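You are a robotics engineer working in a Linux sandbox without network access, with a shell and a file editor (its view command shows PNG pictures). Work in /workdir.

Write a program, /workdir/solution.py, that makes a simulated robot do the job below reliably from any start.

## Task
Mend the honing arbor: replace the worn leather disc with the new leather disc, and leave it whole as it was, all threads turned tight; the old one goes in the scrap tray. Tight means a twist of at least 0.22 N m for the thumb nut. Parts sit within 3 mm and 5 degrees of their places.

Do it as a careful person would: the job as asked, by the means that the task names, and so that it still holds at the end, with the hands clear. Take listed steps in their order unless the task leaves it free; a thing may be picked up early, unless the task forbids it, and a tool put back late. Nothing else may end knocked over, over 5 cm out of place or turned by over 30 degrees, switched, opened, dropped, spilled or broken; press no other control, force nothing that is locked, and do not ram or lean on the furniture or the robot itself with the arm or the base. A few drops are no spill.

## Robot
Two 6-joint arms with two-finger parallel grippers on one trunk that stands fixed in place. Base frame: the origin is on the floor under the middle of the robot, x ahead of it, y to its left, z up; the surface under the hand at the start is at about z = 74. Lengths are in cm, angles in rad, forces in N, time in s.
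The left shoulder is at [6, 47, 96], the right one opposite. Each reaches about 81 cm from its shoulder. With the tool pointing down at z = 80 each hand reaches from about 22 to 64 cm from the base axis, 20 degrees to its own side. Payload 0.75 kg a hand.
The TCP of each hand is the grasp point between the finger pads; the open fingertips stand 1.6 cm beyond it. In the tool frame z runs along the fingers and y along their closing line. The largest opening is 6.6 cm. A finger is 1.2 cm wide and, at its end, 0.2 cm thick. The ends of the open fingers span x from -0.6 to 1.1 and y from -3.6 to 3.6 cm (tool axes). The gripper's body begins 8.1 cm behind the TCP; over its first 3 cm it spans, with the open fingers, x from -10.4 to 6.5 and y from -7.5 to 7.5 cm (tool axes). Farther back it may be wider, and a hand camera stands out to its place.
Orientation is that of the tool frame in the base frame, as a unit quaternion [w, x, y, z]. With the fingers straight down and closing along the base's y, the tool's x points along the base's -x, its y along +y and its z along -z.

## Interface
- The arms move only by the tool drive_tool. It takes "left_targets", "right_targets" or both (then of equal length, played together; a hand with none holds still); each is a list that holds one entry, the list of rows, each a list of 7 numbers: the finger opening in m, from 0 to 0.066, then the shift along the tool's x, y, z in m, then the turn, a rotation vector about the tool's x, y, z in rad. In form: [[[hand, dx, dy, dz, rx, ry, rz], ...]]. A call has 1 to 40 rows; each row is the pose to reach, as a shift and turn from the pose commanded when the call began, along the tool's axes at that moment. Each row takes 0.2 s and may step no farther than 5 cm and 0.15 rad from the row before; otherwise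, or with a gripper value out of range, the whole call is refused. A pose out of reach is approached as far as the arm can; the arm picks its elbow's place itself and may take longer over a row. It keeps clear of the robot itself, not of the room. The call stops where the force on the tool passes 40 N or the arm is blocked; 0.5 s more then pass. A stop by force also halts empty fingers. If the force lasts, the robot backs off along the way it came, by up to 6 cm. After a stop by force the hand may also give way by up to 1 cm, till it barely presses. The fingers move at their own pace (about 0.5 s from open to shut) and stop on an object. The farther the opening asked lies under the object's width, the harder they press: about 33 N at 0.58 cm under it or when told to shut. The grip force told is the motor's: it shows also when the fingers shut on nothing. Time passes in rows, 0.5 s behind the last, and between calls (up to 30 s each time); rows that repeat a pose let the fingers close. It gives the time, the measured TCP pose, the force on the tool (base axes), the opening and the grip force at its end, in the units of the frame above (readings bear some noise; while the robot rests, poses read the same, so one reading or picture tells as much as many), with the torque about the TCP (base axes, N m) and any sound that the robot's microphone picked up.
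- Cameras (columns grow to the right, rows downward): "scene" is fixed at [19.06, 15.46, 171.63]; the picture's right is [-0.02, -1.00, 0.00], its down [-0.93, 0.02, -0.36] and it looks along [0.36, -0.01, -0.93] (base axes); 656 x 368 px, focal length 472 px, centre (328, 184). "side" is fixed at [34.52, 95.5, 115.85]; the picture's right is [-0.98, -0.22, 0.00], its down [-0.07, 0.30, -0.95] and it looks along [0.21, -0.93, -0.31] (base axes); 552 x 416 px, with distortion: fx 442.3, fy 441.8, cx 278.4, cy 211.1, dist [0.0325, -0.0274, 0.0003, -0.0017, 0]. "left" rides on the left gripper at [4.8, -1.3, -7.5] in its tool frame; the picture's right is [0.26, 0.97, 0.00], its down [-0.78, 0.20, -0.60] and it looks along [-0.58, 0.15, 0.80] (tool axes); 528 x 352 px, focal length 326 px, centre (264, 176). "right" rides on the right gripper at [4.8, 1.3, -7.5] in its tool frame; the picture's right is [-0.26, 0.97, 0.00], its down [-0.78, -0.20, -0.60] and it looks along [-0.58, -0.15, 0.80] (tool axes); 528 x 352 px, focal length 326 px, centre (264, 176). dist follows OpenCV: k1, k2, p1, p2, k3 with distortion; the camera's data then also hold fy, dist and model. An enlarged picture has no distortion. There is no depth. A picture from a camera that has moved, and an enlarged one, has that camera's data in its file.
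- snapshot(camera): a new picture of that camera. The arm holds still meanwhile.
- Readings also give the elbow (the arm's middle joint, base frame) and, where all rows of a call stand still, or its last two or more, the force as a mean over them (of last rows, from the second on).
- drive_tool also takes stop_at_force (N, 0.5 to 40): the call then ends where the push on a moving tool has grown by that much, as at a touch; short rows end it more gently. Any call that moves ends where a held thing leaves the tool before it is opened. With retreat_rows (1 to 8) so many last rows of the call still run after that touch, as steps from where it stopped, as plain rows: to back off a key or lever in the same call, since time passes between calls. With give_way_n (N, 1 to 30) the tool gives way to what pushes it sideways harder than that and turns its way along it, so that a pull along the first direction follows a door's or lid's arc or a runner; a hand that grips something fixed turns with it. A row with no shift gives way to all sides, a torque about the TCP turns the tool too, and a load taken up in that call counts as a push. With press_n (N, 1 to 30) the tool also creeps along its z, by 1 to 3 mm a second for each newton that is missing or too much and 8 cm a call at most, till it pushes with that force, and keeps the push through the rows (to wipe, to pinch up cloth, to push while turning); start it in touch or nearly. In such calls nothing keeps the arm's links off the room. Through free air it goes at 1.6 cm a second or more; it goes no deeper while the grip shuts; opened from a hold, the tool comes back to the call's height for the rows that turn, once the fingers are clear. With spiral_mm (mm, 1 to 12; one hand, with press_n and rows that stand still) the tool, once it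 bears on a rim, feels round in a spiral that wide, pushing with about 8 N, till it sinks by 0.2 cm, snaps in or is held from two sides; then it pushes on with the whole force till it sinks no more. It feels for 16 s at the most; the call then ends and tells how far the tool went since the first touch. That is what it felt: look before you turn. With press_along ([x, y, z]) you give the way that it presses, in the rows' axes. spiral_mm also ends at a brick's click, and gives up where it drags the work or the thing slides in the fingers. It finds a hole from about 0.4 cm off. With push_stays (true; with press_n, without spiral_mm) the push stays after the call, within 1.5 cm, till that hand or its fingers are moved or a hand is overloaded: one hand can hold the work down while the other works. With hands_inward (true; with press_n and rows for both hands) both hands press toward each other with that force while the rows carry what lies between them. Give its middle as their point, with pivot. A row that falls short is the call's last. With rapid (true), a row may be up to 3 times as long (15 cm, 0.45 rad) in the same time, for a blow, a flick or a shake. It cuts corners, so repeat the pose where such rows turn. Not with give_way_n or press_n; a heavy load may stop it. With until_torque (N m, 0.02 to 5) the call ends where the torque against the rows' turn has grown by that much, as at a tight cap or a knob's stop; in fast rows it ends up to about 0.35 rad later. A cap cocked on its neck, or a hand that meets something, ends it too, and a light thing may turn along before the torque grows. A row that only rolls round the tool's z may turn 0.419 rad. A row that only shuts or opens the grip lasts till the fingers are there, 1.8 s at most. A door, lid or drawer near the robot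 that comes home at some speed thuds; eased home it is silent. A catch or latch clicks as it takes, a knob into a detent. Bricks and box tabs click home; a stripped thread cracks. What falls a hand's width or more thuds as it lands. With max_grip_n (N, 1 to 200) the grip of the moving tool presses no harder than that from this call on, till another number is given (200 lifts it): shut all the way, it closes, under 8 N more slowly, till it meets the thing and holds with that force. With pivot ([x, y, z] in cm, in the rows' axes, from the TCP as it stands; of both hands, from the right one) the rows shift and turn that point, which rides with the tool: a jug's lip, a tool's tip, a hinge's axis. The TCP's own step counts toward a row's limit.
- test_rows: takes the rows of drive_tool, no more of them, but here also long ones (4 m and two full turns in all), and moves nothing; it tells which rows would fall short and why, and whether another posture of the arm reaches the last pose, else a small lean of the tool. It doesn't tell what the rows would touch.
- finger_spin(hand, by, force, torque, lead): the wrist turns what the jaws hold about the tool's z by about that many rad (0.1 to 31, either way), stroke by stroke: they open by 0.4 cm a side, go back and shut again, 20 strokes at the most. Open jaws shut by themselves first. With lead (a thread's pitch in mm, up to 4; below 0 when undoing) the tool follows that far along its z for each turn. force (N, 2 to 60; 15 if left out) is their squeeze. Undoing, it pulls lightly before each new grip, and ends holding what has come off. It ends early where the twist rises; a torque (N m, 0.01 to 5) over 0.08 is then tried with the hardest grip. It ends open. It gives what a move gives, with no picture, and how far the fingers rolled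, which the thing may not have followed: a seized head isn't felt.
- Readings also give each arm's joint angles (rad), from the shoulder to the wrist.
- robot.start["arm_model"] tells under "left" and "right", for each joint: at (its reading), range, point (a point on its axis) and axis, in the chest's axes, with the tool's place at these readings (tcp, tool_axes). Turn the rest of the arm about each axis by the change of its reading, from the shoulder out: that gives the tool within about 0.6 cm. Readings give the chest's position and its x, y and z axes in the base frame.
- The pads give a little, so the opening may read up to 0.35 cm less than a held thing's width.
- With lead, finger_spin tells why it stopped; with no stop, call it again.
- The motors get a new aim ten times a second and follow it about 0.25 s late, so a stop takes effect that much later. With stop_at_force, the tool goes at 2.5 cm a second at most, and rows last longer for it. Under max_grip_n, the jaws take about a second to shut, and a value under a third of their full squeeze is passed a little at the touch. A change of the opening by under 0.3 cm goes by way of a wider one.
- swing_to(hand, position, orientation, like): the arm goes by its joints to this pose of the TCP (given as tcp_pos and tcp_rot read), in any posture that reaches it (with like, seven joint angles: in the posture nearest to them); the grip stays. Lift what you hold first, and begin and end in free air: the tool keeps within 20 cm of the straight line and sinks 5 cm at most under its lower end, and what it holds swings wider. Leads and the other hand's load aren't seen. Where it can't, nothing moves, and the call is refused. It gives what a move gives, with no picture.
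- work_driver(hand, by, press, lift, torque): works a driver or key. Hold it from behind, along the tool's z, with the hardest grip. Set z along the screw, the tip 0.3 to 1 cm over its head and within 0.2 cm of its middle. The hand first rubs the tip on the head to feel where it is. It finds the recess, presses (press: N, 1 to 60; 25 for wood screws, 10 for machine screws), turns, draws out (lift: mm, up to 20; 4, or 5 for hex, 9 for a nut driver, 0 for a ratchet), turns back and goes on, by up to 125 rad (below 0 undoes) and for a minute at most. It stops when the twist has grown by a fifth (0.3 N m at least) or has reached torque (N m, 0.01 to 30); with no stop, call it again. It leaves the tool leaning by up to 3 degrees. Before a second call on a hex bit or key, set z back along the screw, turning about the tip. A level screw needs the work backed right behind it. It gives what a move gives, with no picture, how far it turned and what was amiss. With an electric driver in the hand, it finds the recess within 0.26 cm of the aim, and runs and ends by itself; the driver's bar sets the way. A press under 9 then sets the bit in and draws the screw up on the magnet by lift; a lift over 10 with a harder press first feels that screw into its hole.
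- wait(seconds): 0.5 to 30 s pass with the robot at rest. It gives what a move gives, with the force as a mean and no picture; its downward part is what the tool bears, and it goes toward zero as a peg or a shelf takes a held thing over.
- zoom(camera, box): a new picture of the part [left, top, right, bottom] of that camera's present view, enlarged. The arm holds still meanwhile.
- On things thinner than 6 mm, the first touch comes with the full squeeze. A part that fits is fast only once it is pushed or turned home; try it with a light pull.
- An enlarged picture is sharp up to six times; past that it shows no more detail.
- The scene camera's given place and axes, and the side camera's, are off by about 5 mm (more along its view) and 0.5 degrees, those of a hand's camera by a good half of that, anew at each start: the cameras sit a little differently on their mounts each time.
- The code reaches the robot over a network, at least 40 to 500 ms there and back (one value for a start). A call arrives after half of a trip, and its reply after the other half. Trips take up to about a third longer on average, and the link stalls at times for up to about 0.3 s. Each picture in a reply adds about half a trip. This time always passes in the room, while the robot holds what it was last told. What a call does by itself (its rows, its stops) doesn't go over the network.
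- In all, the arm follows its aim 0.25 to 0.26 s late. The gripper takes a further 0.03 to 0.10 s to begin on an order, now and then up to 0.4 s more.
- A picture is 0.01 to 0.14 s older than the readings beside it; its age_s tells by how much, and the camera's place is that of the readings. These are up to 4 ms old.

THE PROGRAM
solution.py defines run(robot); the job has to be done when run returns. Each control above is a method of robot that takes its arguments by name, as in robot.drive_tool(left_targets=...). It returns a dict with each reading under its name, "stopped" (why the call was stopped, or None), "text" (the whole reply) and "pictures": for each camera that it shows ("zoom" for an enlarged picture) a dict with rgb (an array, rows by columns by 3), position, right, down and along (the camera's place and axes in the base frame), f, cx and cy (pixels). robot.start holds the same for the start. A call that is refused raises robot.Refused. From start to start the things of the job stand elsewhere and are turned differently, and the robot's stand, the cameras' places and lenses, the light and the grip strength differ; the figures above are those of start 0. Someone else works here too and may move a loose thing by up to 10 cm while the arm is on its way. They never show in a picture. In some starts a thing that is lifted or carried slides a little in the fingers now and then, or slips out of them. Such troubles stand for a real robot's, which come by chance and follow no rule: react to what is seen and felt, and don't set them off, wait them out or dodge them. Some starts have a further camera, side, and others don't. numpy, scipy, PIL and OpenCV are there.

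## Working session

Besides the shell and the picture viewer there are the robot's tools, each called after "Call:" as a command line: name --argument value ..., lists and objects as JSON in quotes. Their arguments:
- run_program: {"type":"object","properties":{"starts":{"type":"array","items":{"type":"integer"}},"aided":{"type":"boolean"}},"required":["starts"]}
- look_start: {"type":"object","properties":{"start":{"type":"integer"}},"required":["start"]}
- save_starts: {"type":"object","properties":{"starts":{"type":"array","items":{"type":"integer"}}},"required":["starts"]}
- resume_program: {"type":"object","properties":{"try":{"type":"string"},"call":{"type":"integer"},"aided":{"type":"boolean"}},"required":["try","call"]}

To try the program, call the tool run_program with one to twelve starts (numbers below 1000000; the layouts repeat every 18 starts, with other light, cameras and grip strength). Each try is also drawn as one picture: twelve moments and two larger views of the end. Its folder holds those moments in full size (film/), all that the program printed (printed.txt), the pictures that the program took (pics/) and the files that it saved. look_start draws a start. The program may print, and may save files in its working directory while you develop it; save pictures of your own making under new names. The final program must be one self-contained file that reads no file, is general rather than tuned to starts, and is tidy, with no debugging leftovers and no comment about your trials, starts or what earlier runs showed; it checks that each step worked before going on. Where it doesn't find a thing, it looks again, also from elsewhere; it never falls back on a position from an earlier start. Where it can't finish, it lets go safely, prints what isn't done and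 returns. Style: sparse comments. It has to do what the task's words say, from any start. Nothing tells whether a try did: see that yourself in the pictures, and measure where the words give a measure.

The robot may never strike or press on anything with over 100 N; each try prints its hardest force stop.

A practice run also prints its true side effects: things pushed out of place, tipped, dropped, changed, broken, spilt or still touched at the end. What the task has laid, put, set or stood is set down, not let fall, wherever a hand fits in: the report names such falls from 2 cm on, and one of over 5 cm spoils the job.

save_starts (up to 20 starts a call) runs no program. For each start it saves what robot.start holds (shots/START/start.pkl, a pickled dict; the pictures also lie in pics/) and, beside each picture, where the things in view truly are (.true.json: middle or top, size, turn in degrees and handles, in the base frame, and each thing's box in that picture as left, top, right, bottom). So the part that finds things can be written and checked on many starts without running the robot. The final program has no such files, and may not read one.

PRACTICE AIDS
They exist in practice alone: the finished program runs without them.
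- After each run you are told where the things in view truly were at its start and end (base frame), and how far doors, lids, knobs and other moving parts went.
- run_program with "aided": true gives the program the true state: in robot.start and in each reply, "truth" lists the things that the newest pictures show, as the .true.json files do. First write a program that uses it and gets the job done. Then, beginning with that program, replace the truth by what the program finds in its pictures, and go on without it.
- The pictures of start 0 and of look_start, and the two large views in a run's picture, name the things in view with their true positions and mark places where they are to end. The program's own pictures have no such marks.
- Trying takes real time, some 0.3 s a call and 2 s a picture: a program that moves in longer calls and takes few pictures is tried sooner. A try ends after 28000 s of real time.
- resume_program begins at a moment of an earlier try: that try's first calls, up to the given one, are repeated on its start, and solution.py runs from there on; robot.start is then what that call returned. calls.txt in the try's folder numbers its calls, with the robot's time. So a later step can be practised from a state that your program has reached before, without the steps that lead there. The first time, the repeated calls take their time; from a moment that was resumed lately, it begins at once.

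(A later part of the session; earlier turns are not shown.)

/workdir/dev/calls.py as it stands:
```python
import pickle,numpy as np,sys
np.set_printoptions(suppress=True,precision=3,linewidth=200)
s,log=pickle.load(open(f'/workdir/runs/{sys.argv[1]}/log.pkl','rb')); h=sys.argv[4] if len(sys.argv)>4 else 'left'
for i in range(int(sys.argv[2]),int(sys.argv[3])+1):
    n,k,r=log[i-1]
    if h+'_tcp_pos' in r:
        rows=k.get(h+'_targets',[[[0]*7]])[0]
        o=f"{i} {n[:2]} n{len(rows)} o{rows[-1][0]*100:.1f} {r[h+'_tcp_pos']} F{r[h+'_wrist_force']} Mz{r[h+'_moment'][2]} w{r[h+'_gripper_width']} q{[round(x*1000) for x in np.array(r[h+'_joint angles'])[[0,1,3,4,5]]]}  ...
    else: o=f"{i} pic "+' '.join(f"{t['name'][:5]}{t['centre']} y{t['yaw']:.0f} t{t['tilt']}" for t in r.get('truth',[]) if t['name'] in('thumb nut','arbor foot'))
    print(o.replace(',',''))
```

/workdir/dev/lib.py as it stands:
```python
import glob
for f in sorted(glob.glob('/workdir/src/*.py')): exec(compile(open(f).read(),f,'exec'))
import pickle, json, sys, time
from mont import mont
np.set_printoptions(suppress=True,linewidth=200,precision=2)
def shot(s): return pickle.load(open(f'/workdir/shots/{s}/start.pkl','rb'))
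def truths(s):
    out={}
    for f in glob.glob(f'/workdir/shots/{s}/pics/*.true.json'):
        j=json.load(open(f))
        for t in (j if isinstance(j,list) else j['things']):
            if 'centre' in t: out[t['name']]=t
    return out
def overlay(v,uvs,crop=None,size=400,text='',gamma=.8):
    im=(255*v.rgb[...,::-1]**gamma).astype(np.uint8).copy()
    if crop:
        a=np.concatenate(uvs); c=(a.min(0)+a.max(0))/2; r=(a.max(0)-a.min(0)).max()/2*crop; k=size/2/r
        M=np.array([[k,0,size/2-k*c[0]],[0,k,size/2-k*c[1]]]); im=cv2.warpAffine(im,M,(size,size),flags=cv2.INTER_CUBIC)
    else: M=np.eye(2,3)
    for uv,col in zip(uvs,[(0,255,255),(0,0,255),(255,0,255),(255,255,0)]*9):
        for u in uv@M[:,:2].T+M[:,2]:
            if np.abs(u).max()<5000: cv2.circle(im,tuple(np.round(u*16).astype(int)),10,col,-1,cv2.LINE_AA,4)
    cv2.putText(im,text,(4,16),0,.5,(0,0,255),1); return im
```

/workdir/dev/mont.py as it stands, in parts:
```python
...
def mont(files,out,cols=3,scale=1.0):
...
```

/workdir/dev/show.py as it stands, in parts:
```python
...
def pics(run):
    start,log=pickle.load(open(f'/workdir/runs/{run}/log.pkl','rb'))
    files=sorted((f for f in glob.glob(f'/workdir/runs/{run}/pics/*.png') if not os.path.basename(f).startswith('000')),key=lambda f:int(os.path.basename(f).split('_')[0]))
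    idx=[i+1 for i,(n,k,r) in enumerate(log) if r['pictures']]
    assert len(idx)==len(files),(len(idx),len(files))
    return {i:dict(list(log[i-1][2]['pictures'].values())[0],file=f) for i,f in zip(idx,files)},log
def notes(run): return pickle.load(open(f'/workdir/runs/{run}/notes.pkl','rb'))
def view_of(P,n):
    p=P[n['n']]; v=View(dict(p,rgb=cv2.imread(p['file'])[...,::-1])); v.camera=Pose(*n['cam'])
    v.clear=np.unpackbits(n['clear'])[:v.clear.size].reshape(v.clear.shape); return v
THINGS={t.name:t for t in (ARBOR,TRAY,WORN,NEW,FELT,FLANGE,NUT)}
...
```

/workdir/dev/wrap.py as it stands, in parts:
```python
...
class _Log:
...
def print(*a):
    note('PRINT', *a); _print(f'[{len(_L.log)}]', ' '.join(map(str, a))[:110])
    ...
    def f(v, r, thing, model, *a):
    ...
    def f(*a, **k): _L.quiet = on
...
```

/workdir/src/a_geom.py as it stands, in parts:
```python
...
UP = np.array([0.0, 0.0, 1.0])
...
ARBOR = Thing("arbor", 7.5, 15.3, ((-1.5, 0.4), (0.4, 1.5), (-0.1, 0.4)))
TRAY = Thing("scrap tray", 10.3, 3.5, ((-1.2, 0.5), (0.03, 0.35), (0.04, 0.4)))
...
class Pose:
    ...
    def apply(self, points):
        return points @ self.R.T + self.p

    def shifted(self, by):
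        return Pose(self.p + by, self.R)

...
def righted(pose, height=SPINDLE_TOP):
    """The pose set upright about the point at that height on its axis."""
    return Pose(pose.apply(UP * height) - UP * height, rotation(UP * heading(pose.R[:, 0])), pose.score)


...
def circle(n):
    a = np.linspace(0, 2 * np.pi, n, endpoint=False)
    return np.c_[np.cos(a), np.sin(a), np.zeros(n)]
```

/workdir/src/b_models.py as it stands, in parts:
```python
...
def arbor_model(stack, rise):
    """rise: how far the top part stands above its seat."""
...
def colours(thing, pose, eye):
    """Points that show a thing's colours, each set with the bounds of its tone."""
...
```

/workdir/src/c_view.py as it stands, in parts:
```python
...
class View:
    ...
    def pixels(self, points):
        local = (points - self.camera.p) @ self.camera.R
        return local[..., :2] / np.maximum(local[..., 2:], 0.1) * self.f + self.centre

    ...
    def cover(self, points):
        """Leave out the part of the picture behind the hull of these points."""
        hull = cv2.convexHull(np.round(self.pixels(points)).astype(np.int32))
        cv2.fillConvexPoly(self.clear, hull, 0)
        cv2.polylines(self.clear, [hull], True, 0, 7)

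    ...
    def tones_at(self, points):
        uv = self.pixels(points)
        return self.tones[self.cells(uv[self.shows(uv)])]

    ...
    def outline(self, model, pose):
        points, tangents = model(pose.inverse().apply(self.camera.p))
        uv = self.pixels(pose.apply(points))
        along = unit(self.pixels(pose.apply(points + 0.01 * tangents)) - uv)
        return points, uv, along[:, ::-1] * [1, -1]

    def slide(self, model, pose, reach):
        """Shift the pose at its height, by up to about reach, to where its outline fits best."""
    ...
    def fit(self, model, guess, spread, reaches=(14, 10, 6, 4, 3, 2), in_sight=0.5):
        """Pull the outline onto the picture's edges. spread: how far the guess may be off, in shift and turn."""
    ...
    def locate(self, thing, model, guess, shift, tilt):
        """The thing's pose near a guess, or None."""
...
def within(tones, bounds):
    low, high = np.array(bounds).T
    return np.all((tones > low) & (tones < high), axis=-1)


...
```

```bash
cd /workdir/dev; python3 calls.py 018_start119 50 66; echo; python3 calls.py 018_start116 44 74; echo; python3 calls.py 018_start117 52 59; cd ..; for r in runs/01[3-8]_*; do echo -n "$r: "; awk '/== take_off thumb nut/{f=1} /== park/{exit} f&&/turn/{printf "%s ", $7} f&&/nudge/&&p{printf "P "} {p=($0~/turn False 0.0/)||(p&&$0~/nudge/)}' $r/notes.txt; echo; done | sed 's/0.0[67]. .*0.89./../'
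```

```text
50 dr n2 o0.0 [56.93 18.83 90.61] F[-6.5 2.7 -0.5] Mz0.05 w3.39 q[496 916 620 24 1567] r-2.9 
51 dr n15 o0.0 [56.97 18.89 90.65] F[-5.2 2.2 -0.4] Mz-0.02 w3.39 q[496 925 602 23 1580] r2.9 
52 dr n16 o4.8 [56.99 18.96 90.2] F[-1.3 0.3 -0.8] Mz-0.01 w4.76 q[496 925 616 23 1566] r-2.9 
53 dr n5 o4.8 [56.97 18.94 90.41] F[5.6 -2.7 0.7] Mz0.02 w4.76 q[496 916 628 24 1559] r-2.9 
54 dr n4 o4.8 [57.0 18.98 90.79] F[6.9 -3.0 -0.4] Mz0.02 w4.76 q[496 911 625 23 1564] r-2.9 
55 dr n2 o0.0 [56.9 18.86 90.8] F[-6.7 2.9 -4.1] Mz0.0 w3.35 q[496 911 625 24 1564] r-2.9 
56 dr n8 o0.0 [57.01 18.87 91.15] F[-8.1 3.0 -2.0] Mz0.04 w3.35 q[496 911 614 24 1571] r-0.0 
57 dr n6 o0.0 [57.1 18.84 91.37] F[8.5 -4.4 0.9] Mz0.03 w3.35 q[496 909 609 24 1571] r0.0 
58 dr n5 o0.0 [57.01 18.92 91.51] F[-1.9 1.2 -2.2] Mz0.01 w3.35 q[496 901 620 24 1569] r0.0 
59 dr n8 o0.0 [57.07 18.91 91.75] F[2.7 -1.6 -0.2] Mz-0.03 w3.35 q[494 901 613 24 1571] r2.9 
60 dr n16 o4.8 [57.05 18.97 91.64] F[2.3 -2.0 -1.0] Mz0.02 w4.86 q[494 901 618 23 1571] r-2.9 
61 dr n6 o4.8 [57.12 18.93 91.01] F[4.7 -3.4 1.7] Mz-0.01 w4.86 q[494 916 609 23 1571] r-2.9 
62 dr n4 o4.8 [57.11 18.94 90.72] F[-9.1 4.6 -0.6] Mz0.02 w4.86 q[494 930 590 23 1585] r-2.9 
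63 dr n2 o0.0 [57.12 18.9 90.86] F[-7.5 4.6 -1.4] Mz0.03 w0.0 q[494 930 583 24 1588] r-2.9 
64 dr n2 o6.6 [57.14 18.88 90.89] F[-8.2 4.2 -1.3] Mz-0.02 w6.62 q[494 930 581 24 1590] r-2.9 
65 dr n34 o6.6 [53.28 11.82 93.37] F[6.3 -5.1 0.7] Mz0.02 w6.62 q[632 904 553 23 1592] r0.1 
66 pic arbor[57.1 18.8 81.5] y-53 t0 thumb[85.3 -50.5 1.7] y32 t90

44 dr n2 o0.0 [43.74 14.71 90.43] F[0.8 -0.3 -0.9] Mz-0.04 w3.29 q[684 527 1333 63 1250] r-2.9 
45 dr n15 o0.0 [43.76 14.73 90.53] F[-1.8 1.7 0.4] Mz-0.03 w3.28 q[684 527 1330 63 1253] r2.9 
46 dr n16 o4.8 [43.77 14.64 90.53] F[-0.2 -0.7 -0.8] Mz0.04 w4.77 q[682 527 1332 66 1248] r-2.9 
47 dr n4 o4.8 [43.79 14.67 90.83] F[0.9 -0.2 -1.0] Mz0.01 w4.77 q[684 520 1332 65 1248] r-2.9 
48 dr n2 o0.0 [43.81 14.72 90.84] F[-1.6 0.6 -0.4] Mz0.01 w3.32 q[682 520 1332 65 1250] r-2.9 
49 dr n8 o0.0 [43.7 14.72 90.9] F[-1.4 2.4 1.2] Mz-0.02 w3.32 q[684 520 1332 63 1257] r-0.0 
50 dr n6 o0.0 [43.72 14.73 91.28] F[4.0 -2.6 1.4] Mz0.01 w3.32 q[682 511 1332 65 1257] r-0.0 
51 dr n5 o0.0 [43.71 14.72 91.34] F[0.6 0.1 -1.6] Mz-0.03 w3.32 q[682 510 1332 66 1257] r-0.0 
52 dr n8 o0.0 [43.76 14.67 91.32] F[4.4 -2.4 0.2] Mz-0.02 w3.32 q[684 508 1335 65 1248] r2.9 
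53 dr n16 o4.8 [43.73 14.56 91.46] F[2.0 -1.1 -1.4] Mz0.0 w4.78 q[684 508 1333 68 1250] r-2.9 
54 dr n5 o4.8 [43.74 14.57 90.94] F[2.0 -2.1 0.9] Mz0.01 w4.78 q[684 518 1333 66 1248] r-2.9 
55 dr n2 o0.0 [43.82 14.69 90.92] F[-0.1 1.2 0.7] Mz0.02 w3.29 q[682 518 1333 65 1248] r-2.9 
56 dr n8 o0.0 [43.62 14.87 91.19] F[-0.7 0.6 -1.4] Mz-0.02 w0.0 q[682 511 1335 63 1260] r-0.3 STOP
57 sw n1 o0.0 [43.62 14.89 91.19] F[2.9 -1.9 1.2] Mz-0.02 w0.0 q[682 511 1335 61 1262] r-0.3 
58 dr n7 o0.0 [43.65 14.88 94.02] F[4.6 -4.2 1.1] Mz-0.02 w0.0 q[682 487 1278 61 1342] r-0.3 
59 dr n2 o6.6 [43.6 14.89 94.0] F[0.7 -0.8 -0.5] Mz-0.01 w6.58 q[682 487 1279 61 1342] r-0.3 
60 dr n8 o6.6 [38.55 8.44 93.67] F[0.3 -0.9 0.8] Mz0.0 w6.58 q[843 539 1201 66 1384] r0.1 
61 pic arbor[43.5 12.6 81.5] y-71 t0 thumb[43.5 12.6 89.3] y177 t0
62 dr n6 o6.6 [38.12 6.77 93.69] F[-2.6 3.3 -2.6] Mz-0.01 w6.58 q[873 576 1138 63 1407] r0.1 
63 pic arbor[43.5 12.6 81.5] y-71 t0 thumb[43.5 12.6 89.3] y177 t0
64 dr n7 o6.6 [42.72 12.82 92.98] F[-0.7 0.3 -0.6] Mz-0.02 w6.58 q[723 531 1241 66 1349] r-0.0 
65 pic arbor[43.5 12.6 81.5] y-71 t0 thumb[43.5 12.6 89.3] y177 t0
66 dr n7 o4.8 [43.2 12.66 90.82] F[2.1 -1.3 1.1] Mz-0.02 w4.79 q[721 565 1255 65 1300] r-0.0 
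67 dr n2 o0.0 [43.21 12.68 90.82] F[-1.8 1.0 -0.3] Mz-0.01 w3.32 q[721 565 1255 65 1302] r-0.0 
68 dr n8 o0.0 [43.27 12.64 90.84] F[1.7 -1.5 0.5] Mz0.02 w3.32 q[721 565 1255 65 1299] r2.9 
69 dr n16 o4.8 [43.2 12.63 90.87] F[1.6 -1.5 -0.5] Mz-0.01 w4.83 q[721 564 1255 66 1300] r-2.9 
70 dr n2 o0.0 [43.21 12.64 90.89] F[-1.6 1.7 -0.3] Mz0.02 w3.36 q[721 564 1255 66 1300] r-2.9 
71 dr n8 o0.0 [43.21 12.64 90.92] F[2.7 -2.0 1.0] Mz-0.03 w3.36 q[721 564 1253 66 1302] r-0.0 
72 dr n6 o0.0 [43.27 12.6 91.67] F[2.9 -3.2 0.2] Mz0.0 w3.36 q[721 550 1253 66 1302] r-0.0 
73 dr n5 o0.0 [43.27 12.58 92.66] F[3.0 -3.3 1.6] Mz-0.03 w3.36 q[721 545 1227 66 1337] r-0.0 
74 pic arbor[43.5 12.6 81.5] y-71 t0 thumb[43.5 12.5 91.1] y151 t2

52 dr n2 o0.0 [46.9 4.49 91.6] F[-2.6 0.0 -0.1] Mz0.03 w3.29 q[784 904 616 65 1534] r-2.9 
53 dr n15 o0.0 [46.89 4.49 91.62] F[-5.3 2.4 0.1] Mz-0.04 w3.28 q[784 902 616 61 1534] r2.9 
54 dr n16 o4.8 [47.13 4.87 91.4] F[-1.5 2.6 -2.1] Mz0.0 w4.79 q[777 902 623 58 1532] r-2.9 
55 dr n2 o0.0 [46.85 4.52 91.44] F[-8.3 5.5 -4.1] Mz0.0 w3.24 q[784 904 618 61 1536] r-2.9 
56 dr n8 o0.0 [46.92 4.55 91.57] F[7.4 -10.1 5.5] Mz-0.02 w3.25 q[784 902 620 61 1532] r-0.0 
57 dr n6 o0.0 [47.07 4.79 92.29] F[-3.3 4.4 -2.1] Mz0.01 w3.25 q[780 888 621 58 1538] r0.0 
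58 dr n5 o0.0 [47.03 4.82 93.76] F[-0.4 0.9 -0.6] Mz0.03 w3.25 q[780 895 560 59 1592] r0.0 
59 pic arbor[47.1 4.5 81.5] y-63 t0 thumb[47.2 4.8 91.6] y72 t7
runs/013_start1: 
runs/013_start10: 
runs/013_start11: 
runs/013_start16: 
runs/013_start2: 
runs/013_start7: 
runs/013_start8: 
runs/013_start9: 
runs/014_start12: 
runs/014_start13: 
runs/014_start14: nut 
runs/014_start15: nut 
runs/014_start17: 
runs/014_start3: 
runs/014_start4: 
runs/014_start5: 
runs/014_start6: 
runs/014_start9: nut 
runs/015_start0: 
runs/015_start1: 
runs/015_start10: 
runs/015_start12: 
runs/015_start14: nut nut 
runs/015_start3: 
runs/015_start5: 
runs/015_start6: 
runs/016_start0: .. 0.900 P 
runs/016_start1: .. 0.900 P P 
runs/016_start10: .. 0.900 P 
runs/016_start11: .. 0.900 P P 
runs/016_start16: .. 0.900 P 
runs/016_start2: .. 0.900 P P 
runs/016_start7: .. 0.900 P 
runs/016_start8: .. 0.900 P 
runs/017_start0: .. 0.900 P 
runs/017_start1: .. 0.900 P 
runs/017_start10: .. 0.900 P 
runs/017_start11: .. 0.900 P 
runs/017_start16: .. 0.900 P 
runs/017_start2: .. 0.900 P P 0.900 0.900 P 
runs/017_start7: .. 0.900 P 
runs/017_start8: .. 0.900 P P 
runs/018_start108: .. 0.900 P P 
runs/018_start109: .. 0.900 P P 
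runs/018_start110: .. 0.900 P P 
runs/018_start115: .. 0.900 P 
runs/018_start116: .. 0.900 P P 0.900 nut 0.900 0.900 P 
runs/018_start117: .. 0.900 P 
runs/018_start118: .. 0.900 P P 
runs/018_start119: .. 0.900 P P 0.900 
runs/018_start121: .. 0.900 P P 
runs/018_start122: .. 0.900 P 
runs/018_start123: .. 0.900 P 
runs/018_start125: .. 0.900 P P 0.900 0.900 P P 
```

```bash
cd /workdir/dev; python3 calls.py 018_start117 138 143; cd ..; ./nt 018_start123 255 330 'nudge|withdraw|trim' 190
```

```text
138 dr n4 o6.6 [46.91 4.7 86.11] F[0.3 -1.0 -0.5] Mz0.0 w6.59 q[784 904 796 58 1351] r-0.0 
139 dr n2 o0.0 [46.74 4.59 86.11] F[5.9 -6.9 1.9] Mz-0.01 w5.33 q[785 904 796 63 1353] r-0.0 
140 dr n13 o0.0 [46.36 5.07 90.42] F[-8.5 9.3 -27.5] Mz-0.01 w0.97 q[784 944 572 59 1602] r-0.0 
141 pic arbor[46.7 4.9 82.9] y-61 t0 thumb[40.3 25.3 74.9] y76 t0
142 dr n16 o0.0 [43.84 4.95 89.05] F[-18.3 14.0 -3.5] Mz-0.03 w0.98 q[820 922 661 52 1606] r-0.0 STOP
143 pic arbor[44.2 4.9 81.5] y-63 t0 thumb[40.3 25.3 74.9] y76 t0
[255 486s] turn False 2.887 rise 0.140 twist 0.072 w 3.300
[257 491s] grip 0.000 3.310
[258 494s] turn False 0.970 rise 0.048 twist 0.059 w 3.310
[259 497s] turn False 2.894 rise 0.002 twist 0.048 w 3.270
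[261 502s] grip 0.000 3.250
[262 504s] STOP drive_tool stopped in row 4 (left hand): the torque grew by the amount asked; the commanded pose is now the measured one
[262 504s] turn True -2.424 rise 0.000 twist -0.131 w 3.240
[263 505s] turn False -2.405 rise 0.000 twist 0.199 w 3.240
[264 506s] turn False -2.354 rise 0.000 twist 0.190 w 3.240
[265 507s] turn False -2.309 rise 0.000 twist 0.260 w 3.300
[266 508s] turn False -2.262 rise 0.000 twist 0.280 w 3.300
[267 509s] turn False -2.211 rise 0.000 twist 0.331 w 3.290
[268 510s] turn False -2.164 rise 0.000 twist 0.370 w 3.290
[269 511s] turn False -2.119 rise 0.000 twist 0.420 w 3.280
[270 512s] grip 6.600 6.540
[272 519s] move l [44.9 5.4 93.5] err [0.07 0. -0.4 ] lean 0 q [-0.01 1.66 0.14]
[273 519s] loc arbor [49.95 12.09 73.96] tilt [-0. -0.7] s 0.91 | true [49.8, 12.1, 81.5] y-77 t0
[273 519s] loc arbor [49.91 12.07 73.96] tilt [-0.8 -1.1] s 0.76 | true [49.8, 12.1, 81.5] y-77 t0
[273 519s] loc arbor [49.87 12.05 73.96] tilt [-1.7 -1.8] s 0.70 | true [49.8, 12.1, 81.5] y-77 t0
[273 519s] loc arbor [49.95 12.1 73.96] tilt [0.4 -0.6] s 0.73 | true [49.8, 12.1, 81.5] y-77 t0
[273 519s] loc arbor [49.95 12.1 73.96] tilt [0.4 -0.6] s 0.79 | true [49.8, 12.1, 81.5] y-77 t0
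[273 519s] on_spindle nut True 0.000
[273 519s] == scrap
[273 519s] == pick_up right worn
[273 519s] grasps 135 r(0.09 0.5)1.0 r(0.09 0.0)1.2
[274 523s] move l [29.9 39.6 103. ] err [-0.06 0.08 0.32] lean 1 q [-0.01 1.46 0.01]
[275 528s] move r [31.9 -2.2 81. ] err [-0.06 -0.05 -0.19] lean 5 q [0.06 1. -0.58]
[276 528s] recognise worn [31.94 -0.57 73.94] tilt [2.2 0.7] s 0.98 | true [31.9, 0.4, 75.0] y-101 t0
[276 528s] skew [-1.53 -1.75 -0. ] mount [-0.06 -0.17 0.16] 0.9861111
[276 528s] grasps 134 r(0.09 0.5)1.2 r(0.09 1.0)1.4
[277 530s] move r [32.2 -3.3 81.1] err [-0.11 -0.11 -0.38] lean 5 q [0.08 1.03 -0.6 ]
[278 530s] recognise worn [32.22 -0.42 74.01] tilt [0.1 -0.1] s 0.99 | true [31.9, 0.4, 75.0] y-101 t0
[279 533s] move r [32.2 -0.3 76.4] err [-0.01 -0.19 -0.12] lean 5 q [0.08 1.01 -0.56]
[280 533s] loc worn [32.2 -0.45 73.97] tilt [0.1 -0.2] s 0.95 | true [31.9, 0.4, 75.0] y-101 t0
[281 535s] grip 0.000 5.370
[282 537s] move r [32.2 -0.4 79.3] err [-0.15 -0.16 -0.6 ] lean 4 q [0.08 1.07 -0.56]
[283 537s] loc worn [32.05 -0.65 76.36] tilt [0.5 0.4] s 0.95 | true [31.7, 0.2, 77.4] y-101 t1
[284 542s] move r [49. -11.7 84.5] err [-0.11 -0.15 -0.13] lean 7 q [0.03 1.18 -0.02]
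[285 542s] loc worn [48.98 -11.8 82.06] tilt [-1.7 -1.4] s 0.98 | true [48.8, -11.2, 83.1] y-151 t2
[285 542s] loc tray None | true [54.6, -8.2, 75.7] y-96 t0
[286 542s] loc worn [48.98 -11.8 82.06] tilt [-1.7 -1.4] s 0.98 | true [48.8, -11.2, 83.1] y-151 t2
[286 542s] search tray None | true [54.6, -8.2, 75.7] y-96 t0
[287 542s] search tray None | true [54.6, -8.2, 75.7] y-96 t0
[288 548s] move r [25.1 -30.9 103. ] err [-0.1 -0.02 0.2 ] lean 0 q [0.02 1.49 -0.03]
[289 548s] loc worn [24.93 -30.99 100.92] tilt [3.2 2.7] s 1.00 | true [25.1, -30.6, 102.0] y-151 t5
[289 548s] search tray [54.74 -8.89 73.65] tilt [0. 0.] s 0.90 | true [54.6, -8.2, 75.7] y-96 t0
[290 553s] move r [50.6 -12.1 84.5] err [-0.06 -0.15 -0.21] lean 11 q [0.03 1.08 -0.02]
[291 553s] loc worn [50.84 -12.04 82.02] tilt [-5.1 -4.2] s 0.99 | true [50.6, -11.5, 83.1] y-152 t6
[291 553s] loc tray None | true [54.6, -8.2, 75.7] y-96 t0
[292 558s] move r [19.6 -20.3 103. ] err [-0.04 -0.03 0.09] lean 0 q [0.02 1.48 -0.02]
[293 558s] loc worn [19.51 -20.49 100.74] tilt [2.6 5.8] s 1.00 | true [19.5, -19.6, 101.8] y-130 t7
[293 558s] search tray None | true [54.6, -8.2, 75.7] y-96 t0
[294 562s] move r [30.5 -42. 103. ] err [-0.07 -0.02 0.28] lean 0 q [0.03 1.5 -0.03]
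[295 562s] loc worn [30.32 -42.11 100.92] tilt [5.9 1.3] s 1.00 | true [30.5, -42.1, 102.0] y179 t7
[295 562s] search tray None | true [54.6, -8.2, 75.7] y-96 t0
[296 562s] search tray None | true [54.6, -8.2, 75.7] y-96 t0
[297 566s] move r [46.1 -34.6 103. ] err [-0.09 -0.12 0.11] lean 0 q [0.02 1.57 -0.02]
[298 566s] loc worn [45.88 -34.8 100.75] tilt [6. 2.1] s 1.00 | true [46.0, -34.6, 101.8] y-176 t7
[298 566s] search tray None | true [54.6, -8.2, 75.7] y-96 t0
[299 570s] move r [34. -11.8 103. ] err [-0.12 -0.1 0.08] lean 0 q [0.03 1.63 -0.01]
[300 570s] loc worn [33.71 -12. 100.73] tilt [4.1 5.2] s 1.00 | true [33.7, -11.3, 101.8] y-142 t7
[300 570s] search tray None | true [54.6, -8.2, 75.7] y-96 t0
[301 574s] move r [47.3 -18.8 103. ] err [-0.15 -0.11 -0.09] lean 0 q [0.02 1.75 -0. ]
[302 574s] loc worn [47.01 -19.02 100.54] tilt [5.1 3.8] s 0.98 | true [47.0, -18.5, 101.5] y-159 t7
[302 574s] search tray None | true [54.6, -8.2, 75.7] y-96 t0
[303 578s] move r [34.7 -55.9 103. ] err [0.12 0.14 -0.04] lean 0 q [0.03 1.48 -0.02]
[304 578s] loc worn [34.62 -55.66 100.59] tilt [5.9 -1.9] s 1.00 | true [34.6, -56.0, 101.6] y150 t7
[304 578s] search tray None | true [54.6, -8.2, 75.7] y-96 t0
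[305 578s] search tray [54.2 -7.32 73.6 ] tilt [0. 0.] s 0.92 | true [54.6, -8.2, 75.7] y-96 t0
[306 586s] move r [50.1 -10.7 84.5] err [-0.12 0.11 -0.01] lean 13 q [0.03 1.05 -0.02]
[307 586s] loc worn None | true [49.9, -9.8, 82.9] y-154 t0
[307 586s] loc worn [50.13 -10.46 81.8 ] tilt [-0.2 -0.2] s 1.00 | true [49.9, -9.8, 82.9] y-154 t0
[307 586s] loc tray [54.82 -9.01 73.82] tilt [-0. 0.5] s 0.98 | true [54.6, -8.2, 75.7] y-96 t0
[308 588s] move r [50.7 -12.2 84.5] err [-0.06 -0.03 -0.23] lean 11 q [0.03 1.08 -0.02]
[309 588s] loc worn [50.78 -12.11 81.57] tilt [1.3 0.9] s 0.97 | true [50.6, -11.5, 82.7] y-156 t2
[309 588s] loc tray None | true [54.6, -8.2, 75.7] y-96 t0
[310 592s] move r [17.5 -37.3 103. ] err [-0.03 -0.09 0.21] lean 1 q [0.02 1.6 -0.03]
[311 592s] loc worn [17.19 -37.7 100.53] tilt [9.1 7.9] s 1.00 | true [17.4, -37.3, 101.6] y-155 t13
[311 592s] search tray [54.59 -8.89 73.67] tilt [0. 0.] s 0.92 | true [54.6, -8.2, 75.7] y-96 t0
[312 598s] move r [50.5 -12.1 84.5] err [-0.08 -0.25 -0.14] lean 11 q [0.03 1.09 -0.02]
[313 598s] loc worn [50.55 -12.2 81.69] tilt [1.5 1.3] s 1.00 | true [50.4, -11.6, 82.8] y-156 t3
[313 598s] loc tray None | true [54.6, -8.2, 75.7] y-96 t0
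[313 598s] PRINT Trouble: the tray is not to be found
[313 598s] == scrap
[314 600s] move r [49. -11.7 84.5] err [-0.12 -0.09 -0.08] lean 6 q [0.03 1.18 -0.02]
[315 600s] loc worn [48.81 -11.85 81.76] tilt [4.8 4. ] s 1.00 | true [48.7, -11.2, 82.8] y-154 t7
[315 600s] loc tray [54.61 -8.96 73.85] tilt [0.3 0.2] s 0.93 | true [54.6, -8.2, 75.7] y-96 t0
[316 602s] move r [50.6 -12.1 84.5] err [-0.19 -0.05 -0.62] lean 10 q [0.03 1.09 -0.02]
[317 602s] loc worn [50.48 -12.16 81.2 ] tilt [1.8 1.8] s 1.00 | true [50.3, -11.5, 82.3] y-155 t3
[317 602s] loc tray [54.63 -8.98 73.83] tilt [0.3 0.2] s 0.93 | true [54.6, -8.2, 75.7] y-96 t0
[318 605s] move r [54.5 -9.1 83.1] err [-0.03 -0.03 -0.22] lean 12 q [0.03 1.22 -0.01]
[318 605s] == set_down right
[319 608s] move r [54.5 -9.1 76.6] err [-0.01 -0.02 0.39] lean 13 q [0.03 1.08 -0.02]
[320 610s] grip 6.600 6.590
[321 612s] move r [52.4 -10.8 81.4] err [-0.11 -0.17 -0.7 ] lean 12 q [0.03 1.04 -0.03]
[322 612s] recognise worn [54.66 -9.04 74.3 ] tilt [-0.3 -0.2] s 1.00 | true [54.4, -8.3, 75.4] y-156 t0
[323 615s] move r [50.6 -12.1 84.5] err [-0.26 -0.26 -0.56] lean 10 q [0.03 1.09 -0.02]
[324 615s] loc tray [54.54 -8.94 73.83] tilt [-0. 0.4] s 0.87 | true [54.6, -8.2, 75.7] y-96 t0
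[325 615s] loc worn [54.6 -9.07 74.33] tilt [-0.2 -0.1] s 1.00 | true [54.4, -8.3, 75.4] y-156 t0
[326 619s] move r [29.9 -39.6 103. ] err [-0.02 0.04 0.19] lean 0 q [0.03 1.5 -0.03]
```

```bash
cd /workdir/dev; cat > t43.py <<'EOF'
from show import *
run='018_start123'; P,_=pics(run); ims=[]
for n in notes(run):
    if n['thing']=='scrap tray' and n['kind']=='locate':
        v=view_of(P,n); g=Pose(*n['guess'][:2]); f=v.fit(tray_model,v.slide(tray_model,g,4.5),[3,3,.15,.015,.015,.2])
        pts,tone=colours(TRAY,f,None)[0]; t=v.tones_at(f.apply(pts))
        print(n['n'],n['ok'],f.p,round(f.score,2),len(t),within(t,tone).mean(),np.percentile(t,[20,50,80],axis=0).T.ravel())
        im=overlay(v,[v.outline(tray_model,f)[1],v.pixels(f.apply(pts))],text=str(n['n'])); im[v.clear==0]//=2; ims.append(im)
mont(ims[:6],'m.png',3,1)
EOF
python3 t43.py
```

```text
285 False [54.36 -8.54 74.04] 0.67 7 1.0 [-0.77 -0.75 -0.73  0.13  0.13  0.15  0.13  0.13  0.13]
291 False [54.85 -8.99 73.86] 0.8 2 1.0 [0.16 0.19 0.23 0.17 0.17 0.18 0.11 0.11 0.12]
307 True [54.82 -9.01 73.82] 0.98 9 1.0 [-0.12 -0.07  0.01  0.18  0.18  0.18  0.1   0.11  0.12]
309 False [54.83 -8.97 73.85] 0.94 3 1.0 [-0.74 -0.73 -0.15  0.13  0.13  0.16  0.12  0.13  0.14]
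313 False [54.6  -8.94 73.86] 0.9 3 1.0 [-0.76 -0.74 -0.15  0.13  0.13  0.16  0.12  0.14  0.14]
315 True [54.61 -8.96 73.85] 0.89 16 1.0 [-0.9  -0.41 -0.08  0.13  0.15  0.18  0.11  0.13  0.13]
317 True [54.63 -8.98 73.83] 0.95 5 1.0 [-0.8  -0.76 -0.55  0.13  0.14  0.17  0.11  0.12  0.13]
324 True [54.54 -8.94 73.83] 0.87 28 1.0 [-0.64 -0.07  0.13  0.14  0.17  0.18  0.11  0.12  0.13]
```

View /workdir/dev/m.png

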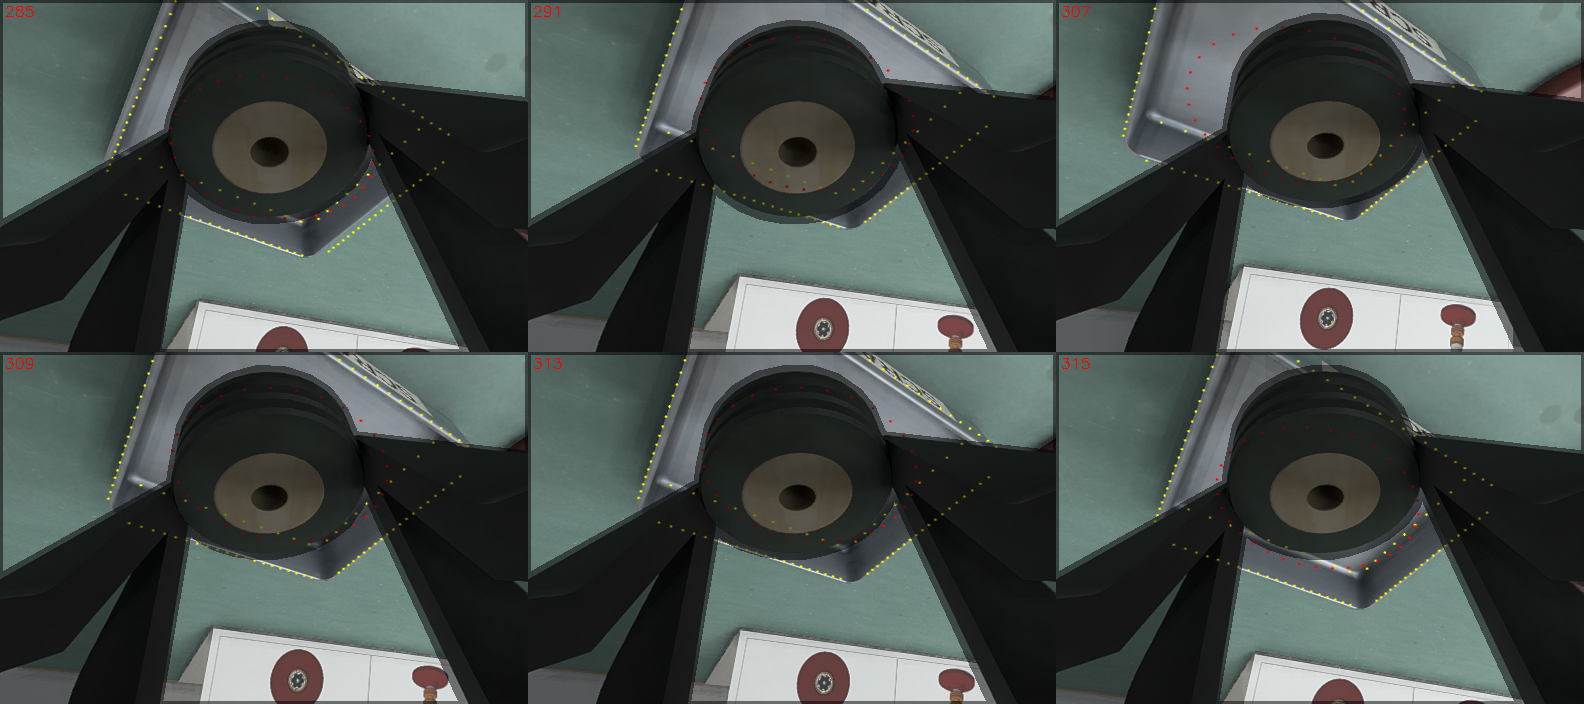

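```bash
cd /workdir/dev; cat > t44.py <<'EOF'
from show import *
import re
ims=[]
for run in sorted(os.path.basename(r) for r in glob.glob('/workdir/runs/018_*')):
    if run[-3:] in('117','125','119'): continue
    P,_=pics(run); N=notes(run); done=set(); arb=None; out=[]
    for n in N:
        if n['kind']=='locate' and n['thing']=='arbor' and n['ok']: arb=righted(Pose(n['p'],n['R']))
        if n['kind']=='locate' and n['thing'] in ('thumb nut','flange','felt disc','worn leather disc') and n['thing'] not in done and n['ok']:
            done.add(n['thing']); part=THINGS[n['thing']]; v=view_of(P,n); h=Pose(n['p'],n['R'])
            v.cover(h.apply(np.vstack([circle(24) * part.radius + UP * z for z in (0, part.height)])))
            m=arbor_model([THINGS[s] for s in n['stack']],0)
            res=[]
            for dz in (0,-1.0):
                s=v.locate(ARBOR,m,arb.shifted(UP*dz),[.7,.7,2],.03)
                res.append(f"{s.apply(UP*14.9)[2]-arb.p[2]-14.9:.2f} s{s.score:.2f}" if s else 'None')
            out.append(f"{part.name[:4]} h{h.p[2]-arb.p[2]-14.9:.1f} "+'/'.join(res))
            im=overlay(v,[v.outline(m,s or arb)[1]],text=str(n['n'])); im[v.clear==0]//=2; ims.append(im)
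    print(run,*out,sep=' | ')
mont(ims[:4],'m.png',2,1)
EOF
python3 t44.py
```

```text
018_start108 | thum h1.4 0.09 s0.87/0.09 s0.86 | flan h1.3 0.05 s0.69/0.04 s0.68 | felt h1.4 None/None | worn h1.3 None/None
018_start109 | thum h1.2 -0.01 s0.84/-0.01 s0.84 | flan h1.2 0.13 s0.67/None | felt h1.2 None/None | worn h1.1 None/None
018_start110 | thum h1.3 0.11 s0.88/0.10 s0.87 | flan h1.4 0.13 s0.69/-0.21 s0.53 | felt h1.3 None/None | worn h1.3 None/None
018_start115 | thum h1.3 0.06 s0.89/0.06 s0.91 | flan h1.4 0.09 s0.70/0.09 s0.71 | felt h0.9 None/None | worn h1.5 None/None
018_start116 | thum h1.3 0.12 s0.85/0.11 s0.86 | flan h1.2 0.04 s0.69/0.03 s0.69 | felt h1.6 None/None | worn h1.3 None/None
018_start118 | thum h1.2 0.08 s0.87/0.07 s0.87 | flan h1.1 0.00 s0.67/-0.00 s0.67 | felt h1.1 None/None | worn h0.7 None/None
018_start121 | thum h1.2 0.06 s0.83/0.06 s0.82 | flan h1.0 0.03 s0.66/0.01 s0.66 | felt h1.2 None/None | worn h1.0 None/None
018_start122 | thum h2.1 0.03 s0.97/0.03 s0.98 | flan h1.3 0.05 s0.70/0.04 s0.70 | felt h1.1 None/None | worn h1.3 None/None
018_start123 | thum h1.8 0.01 s0.90/0.01 s0.90 | flan h1.5 0.19 s0.70/0.19 s0.70 | felt h1.9 None/None | worn h1.3 None/None
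```

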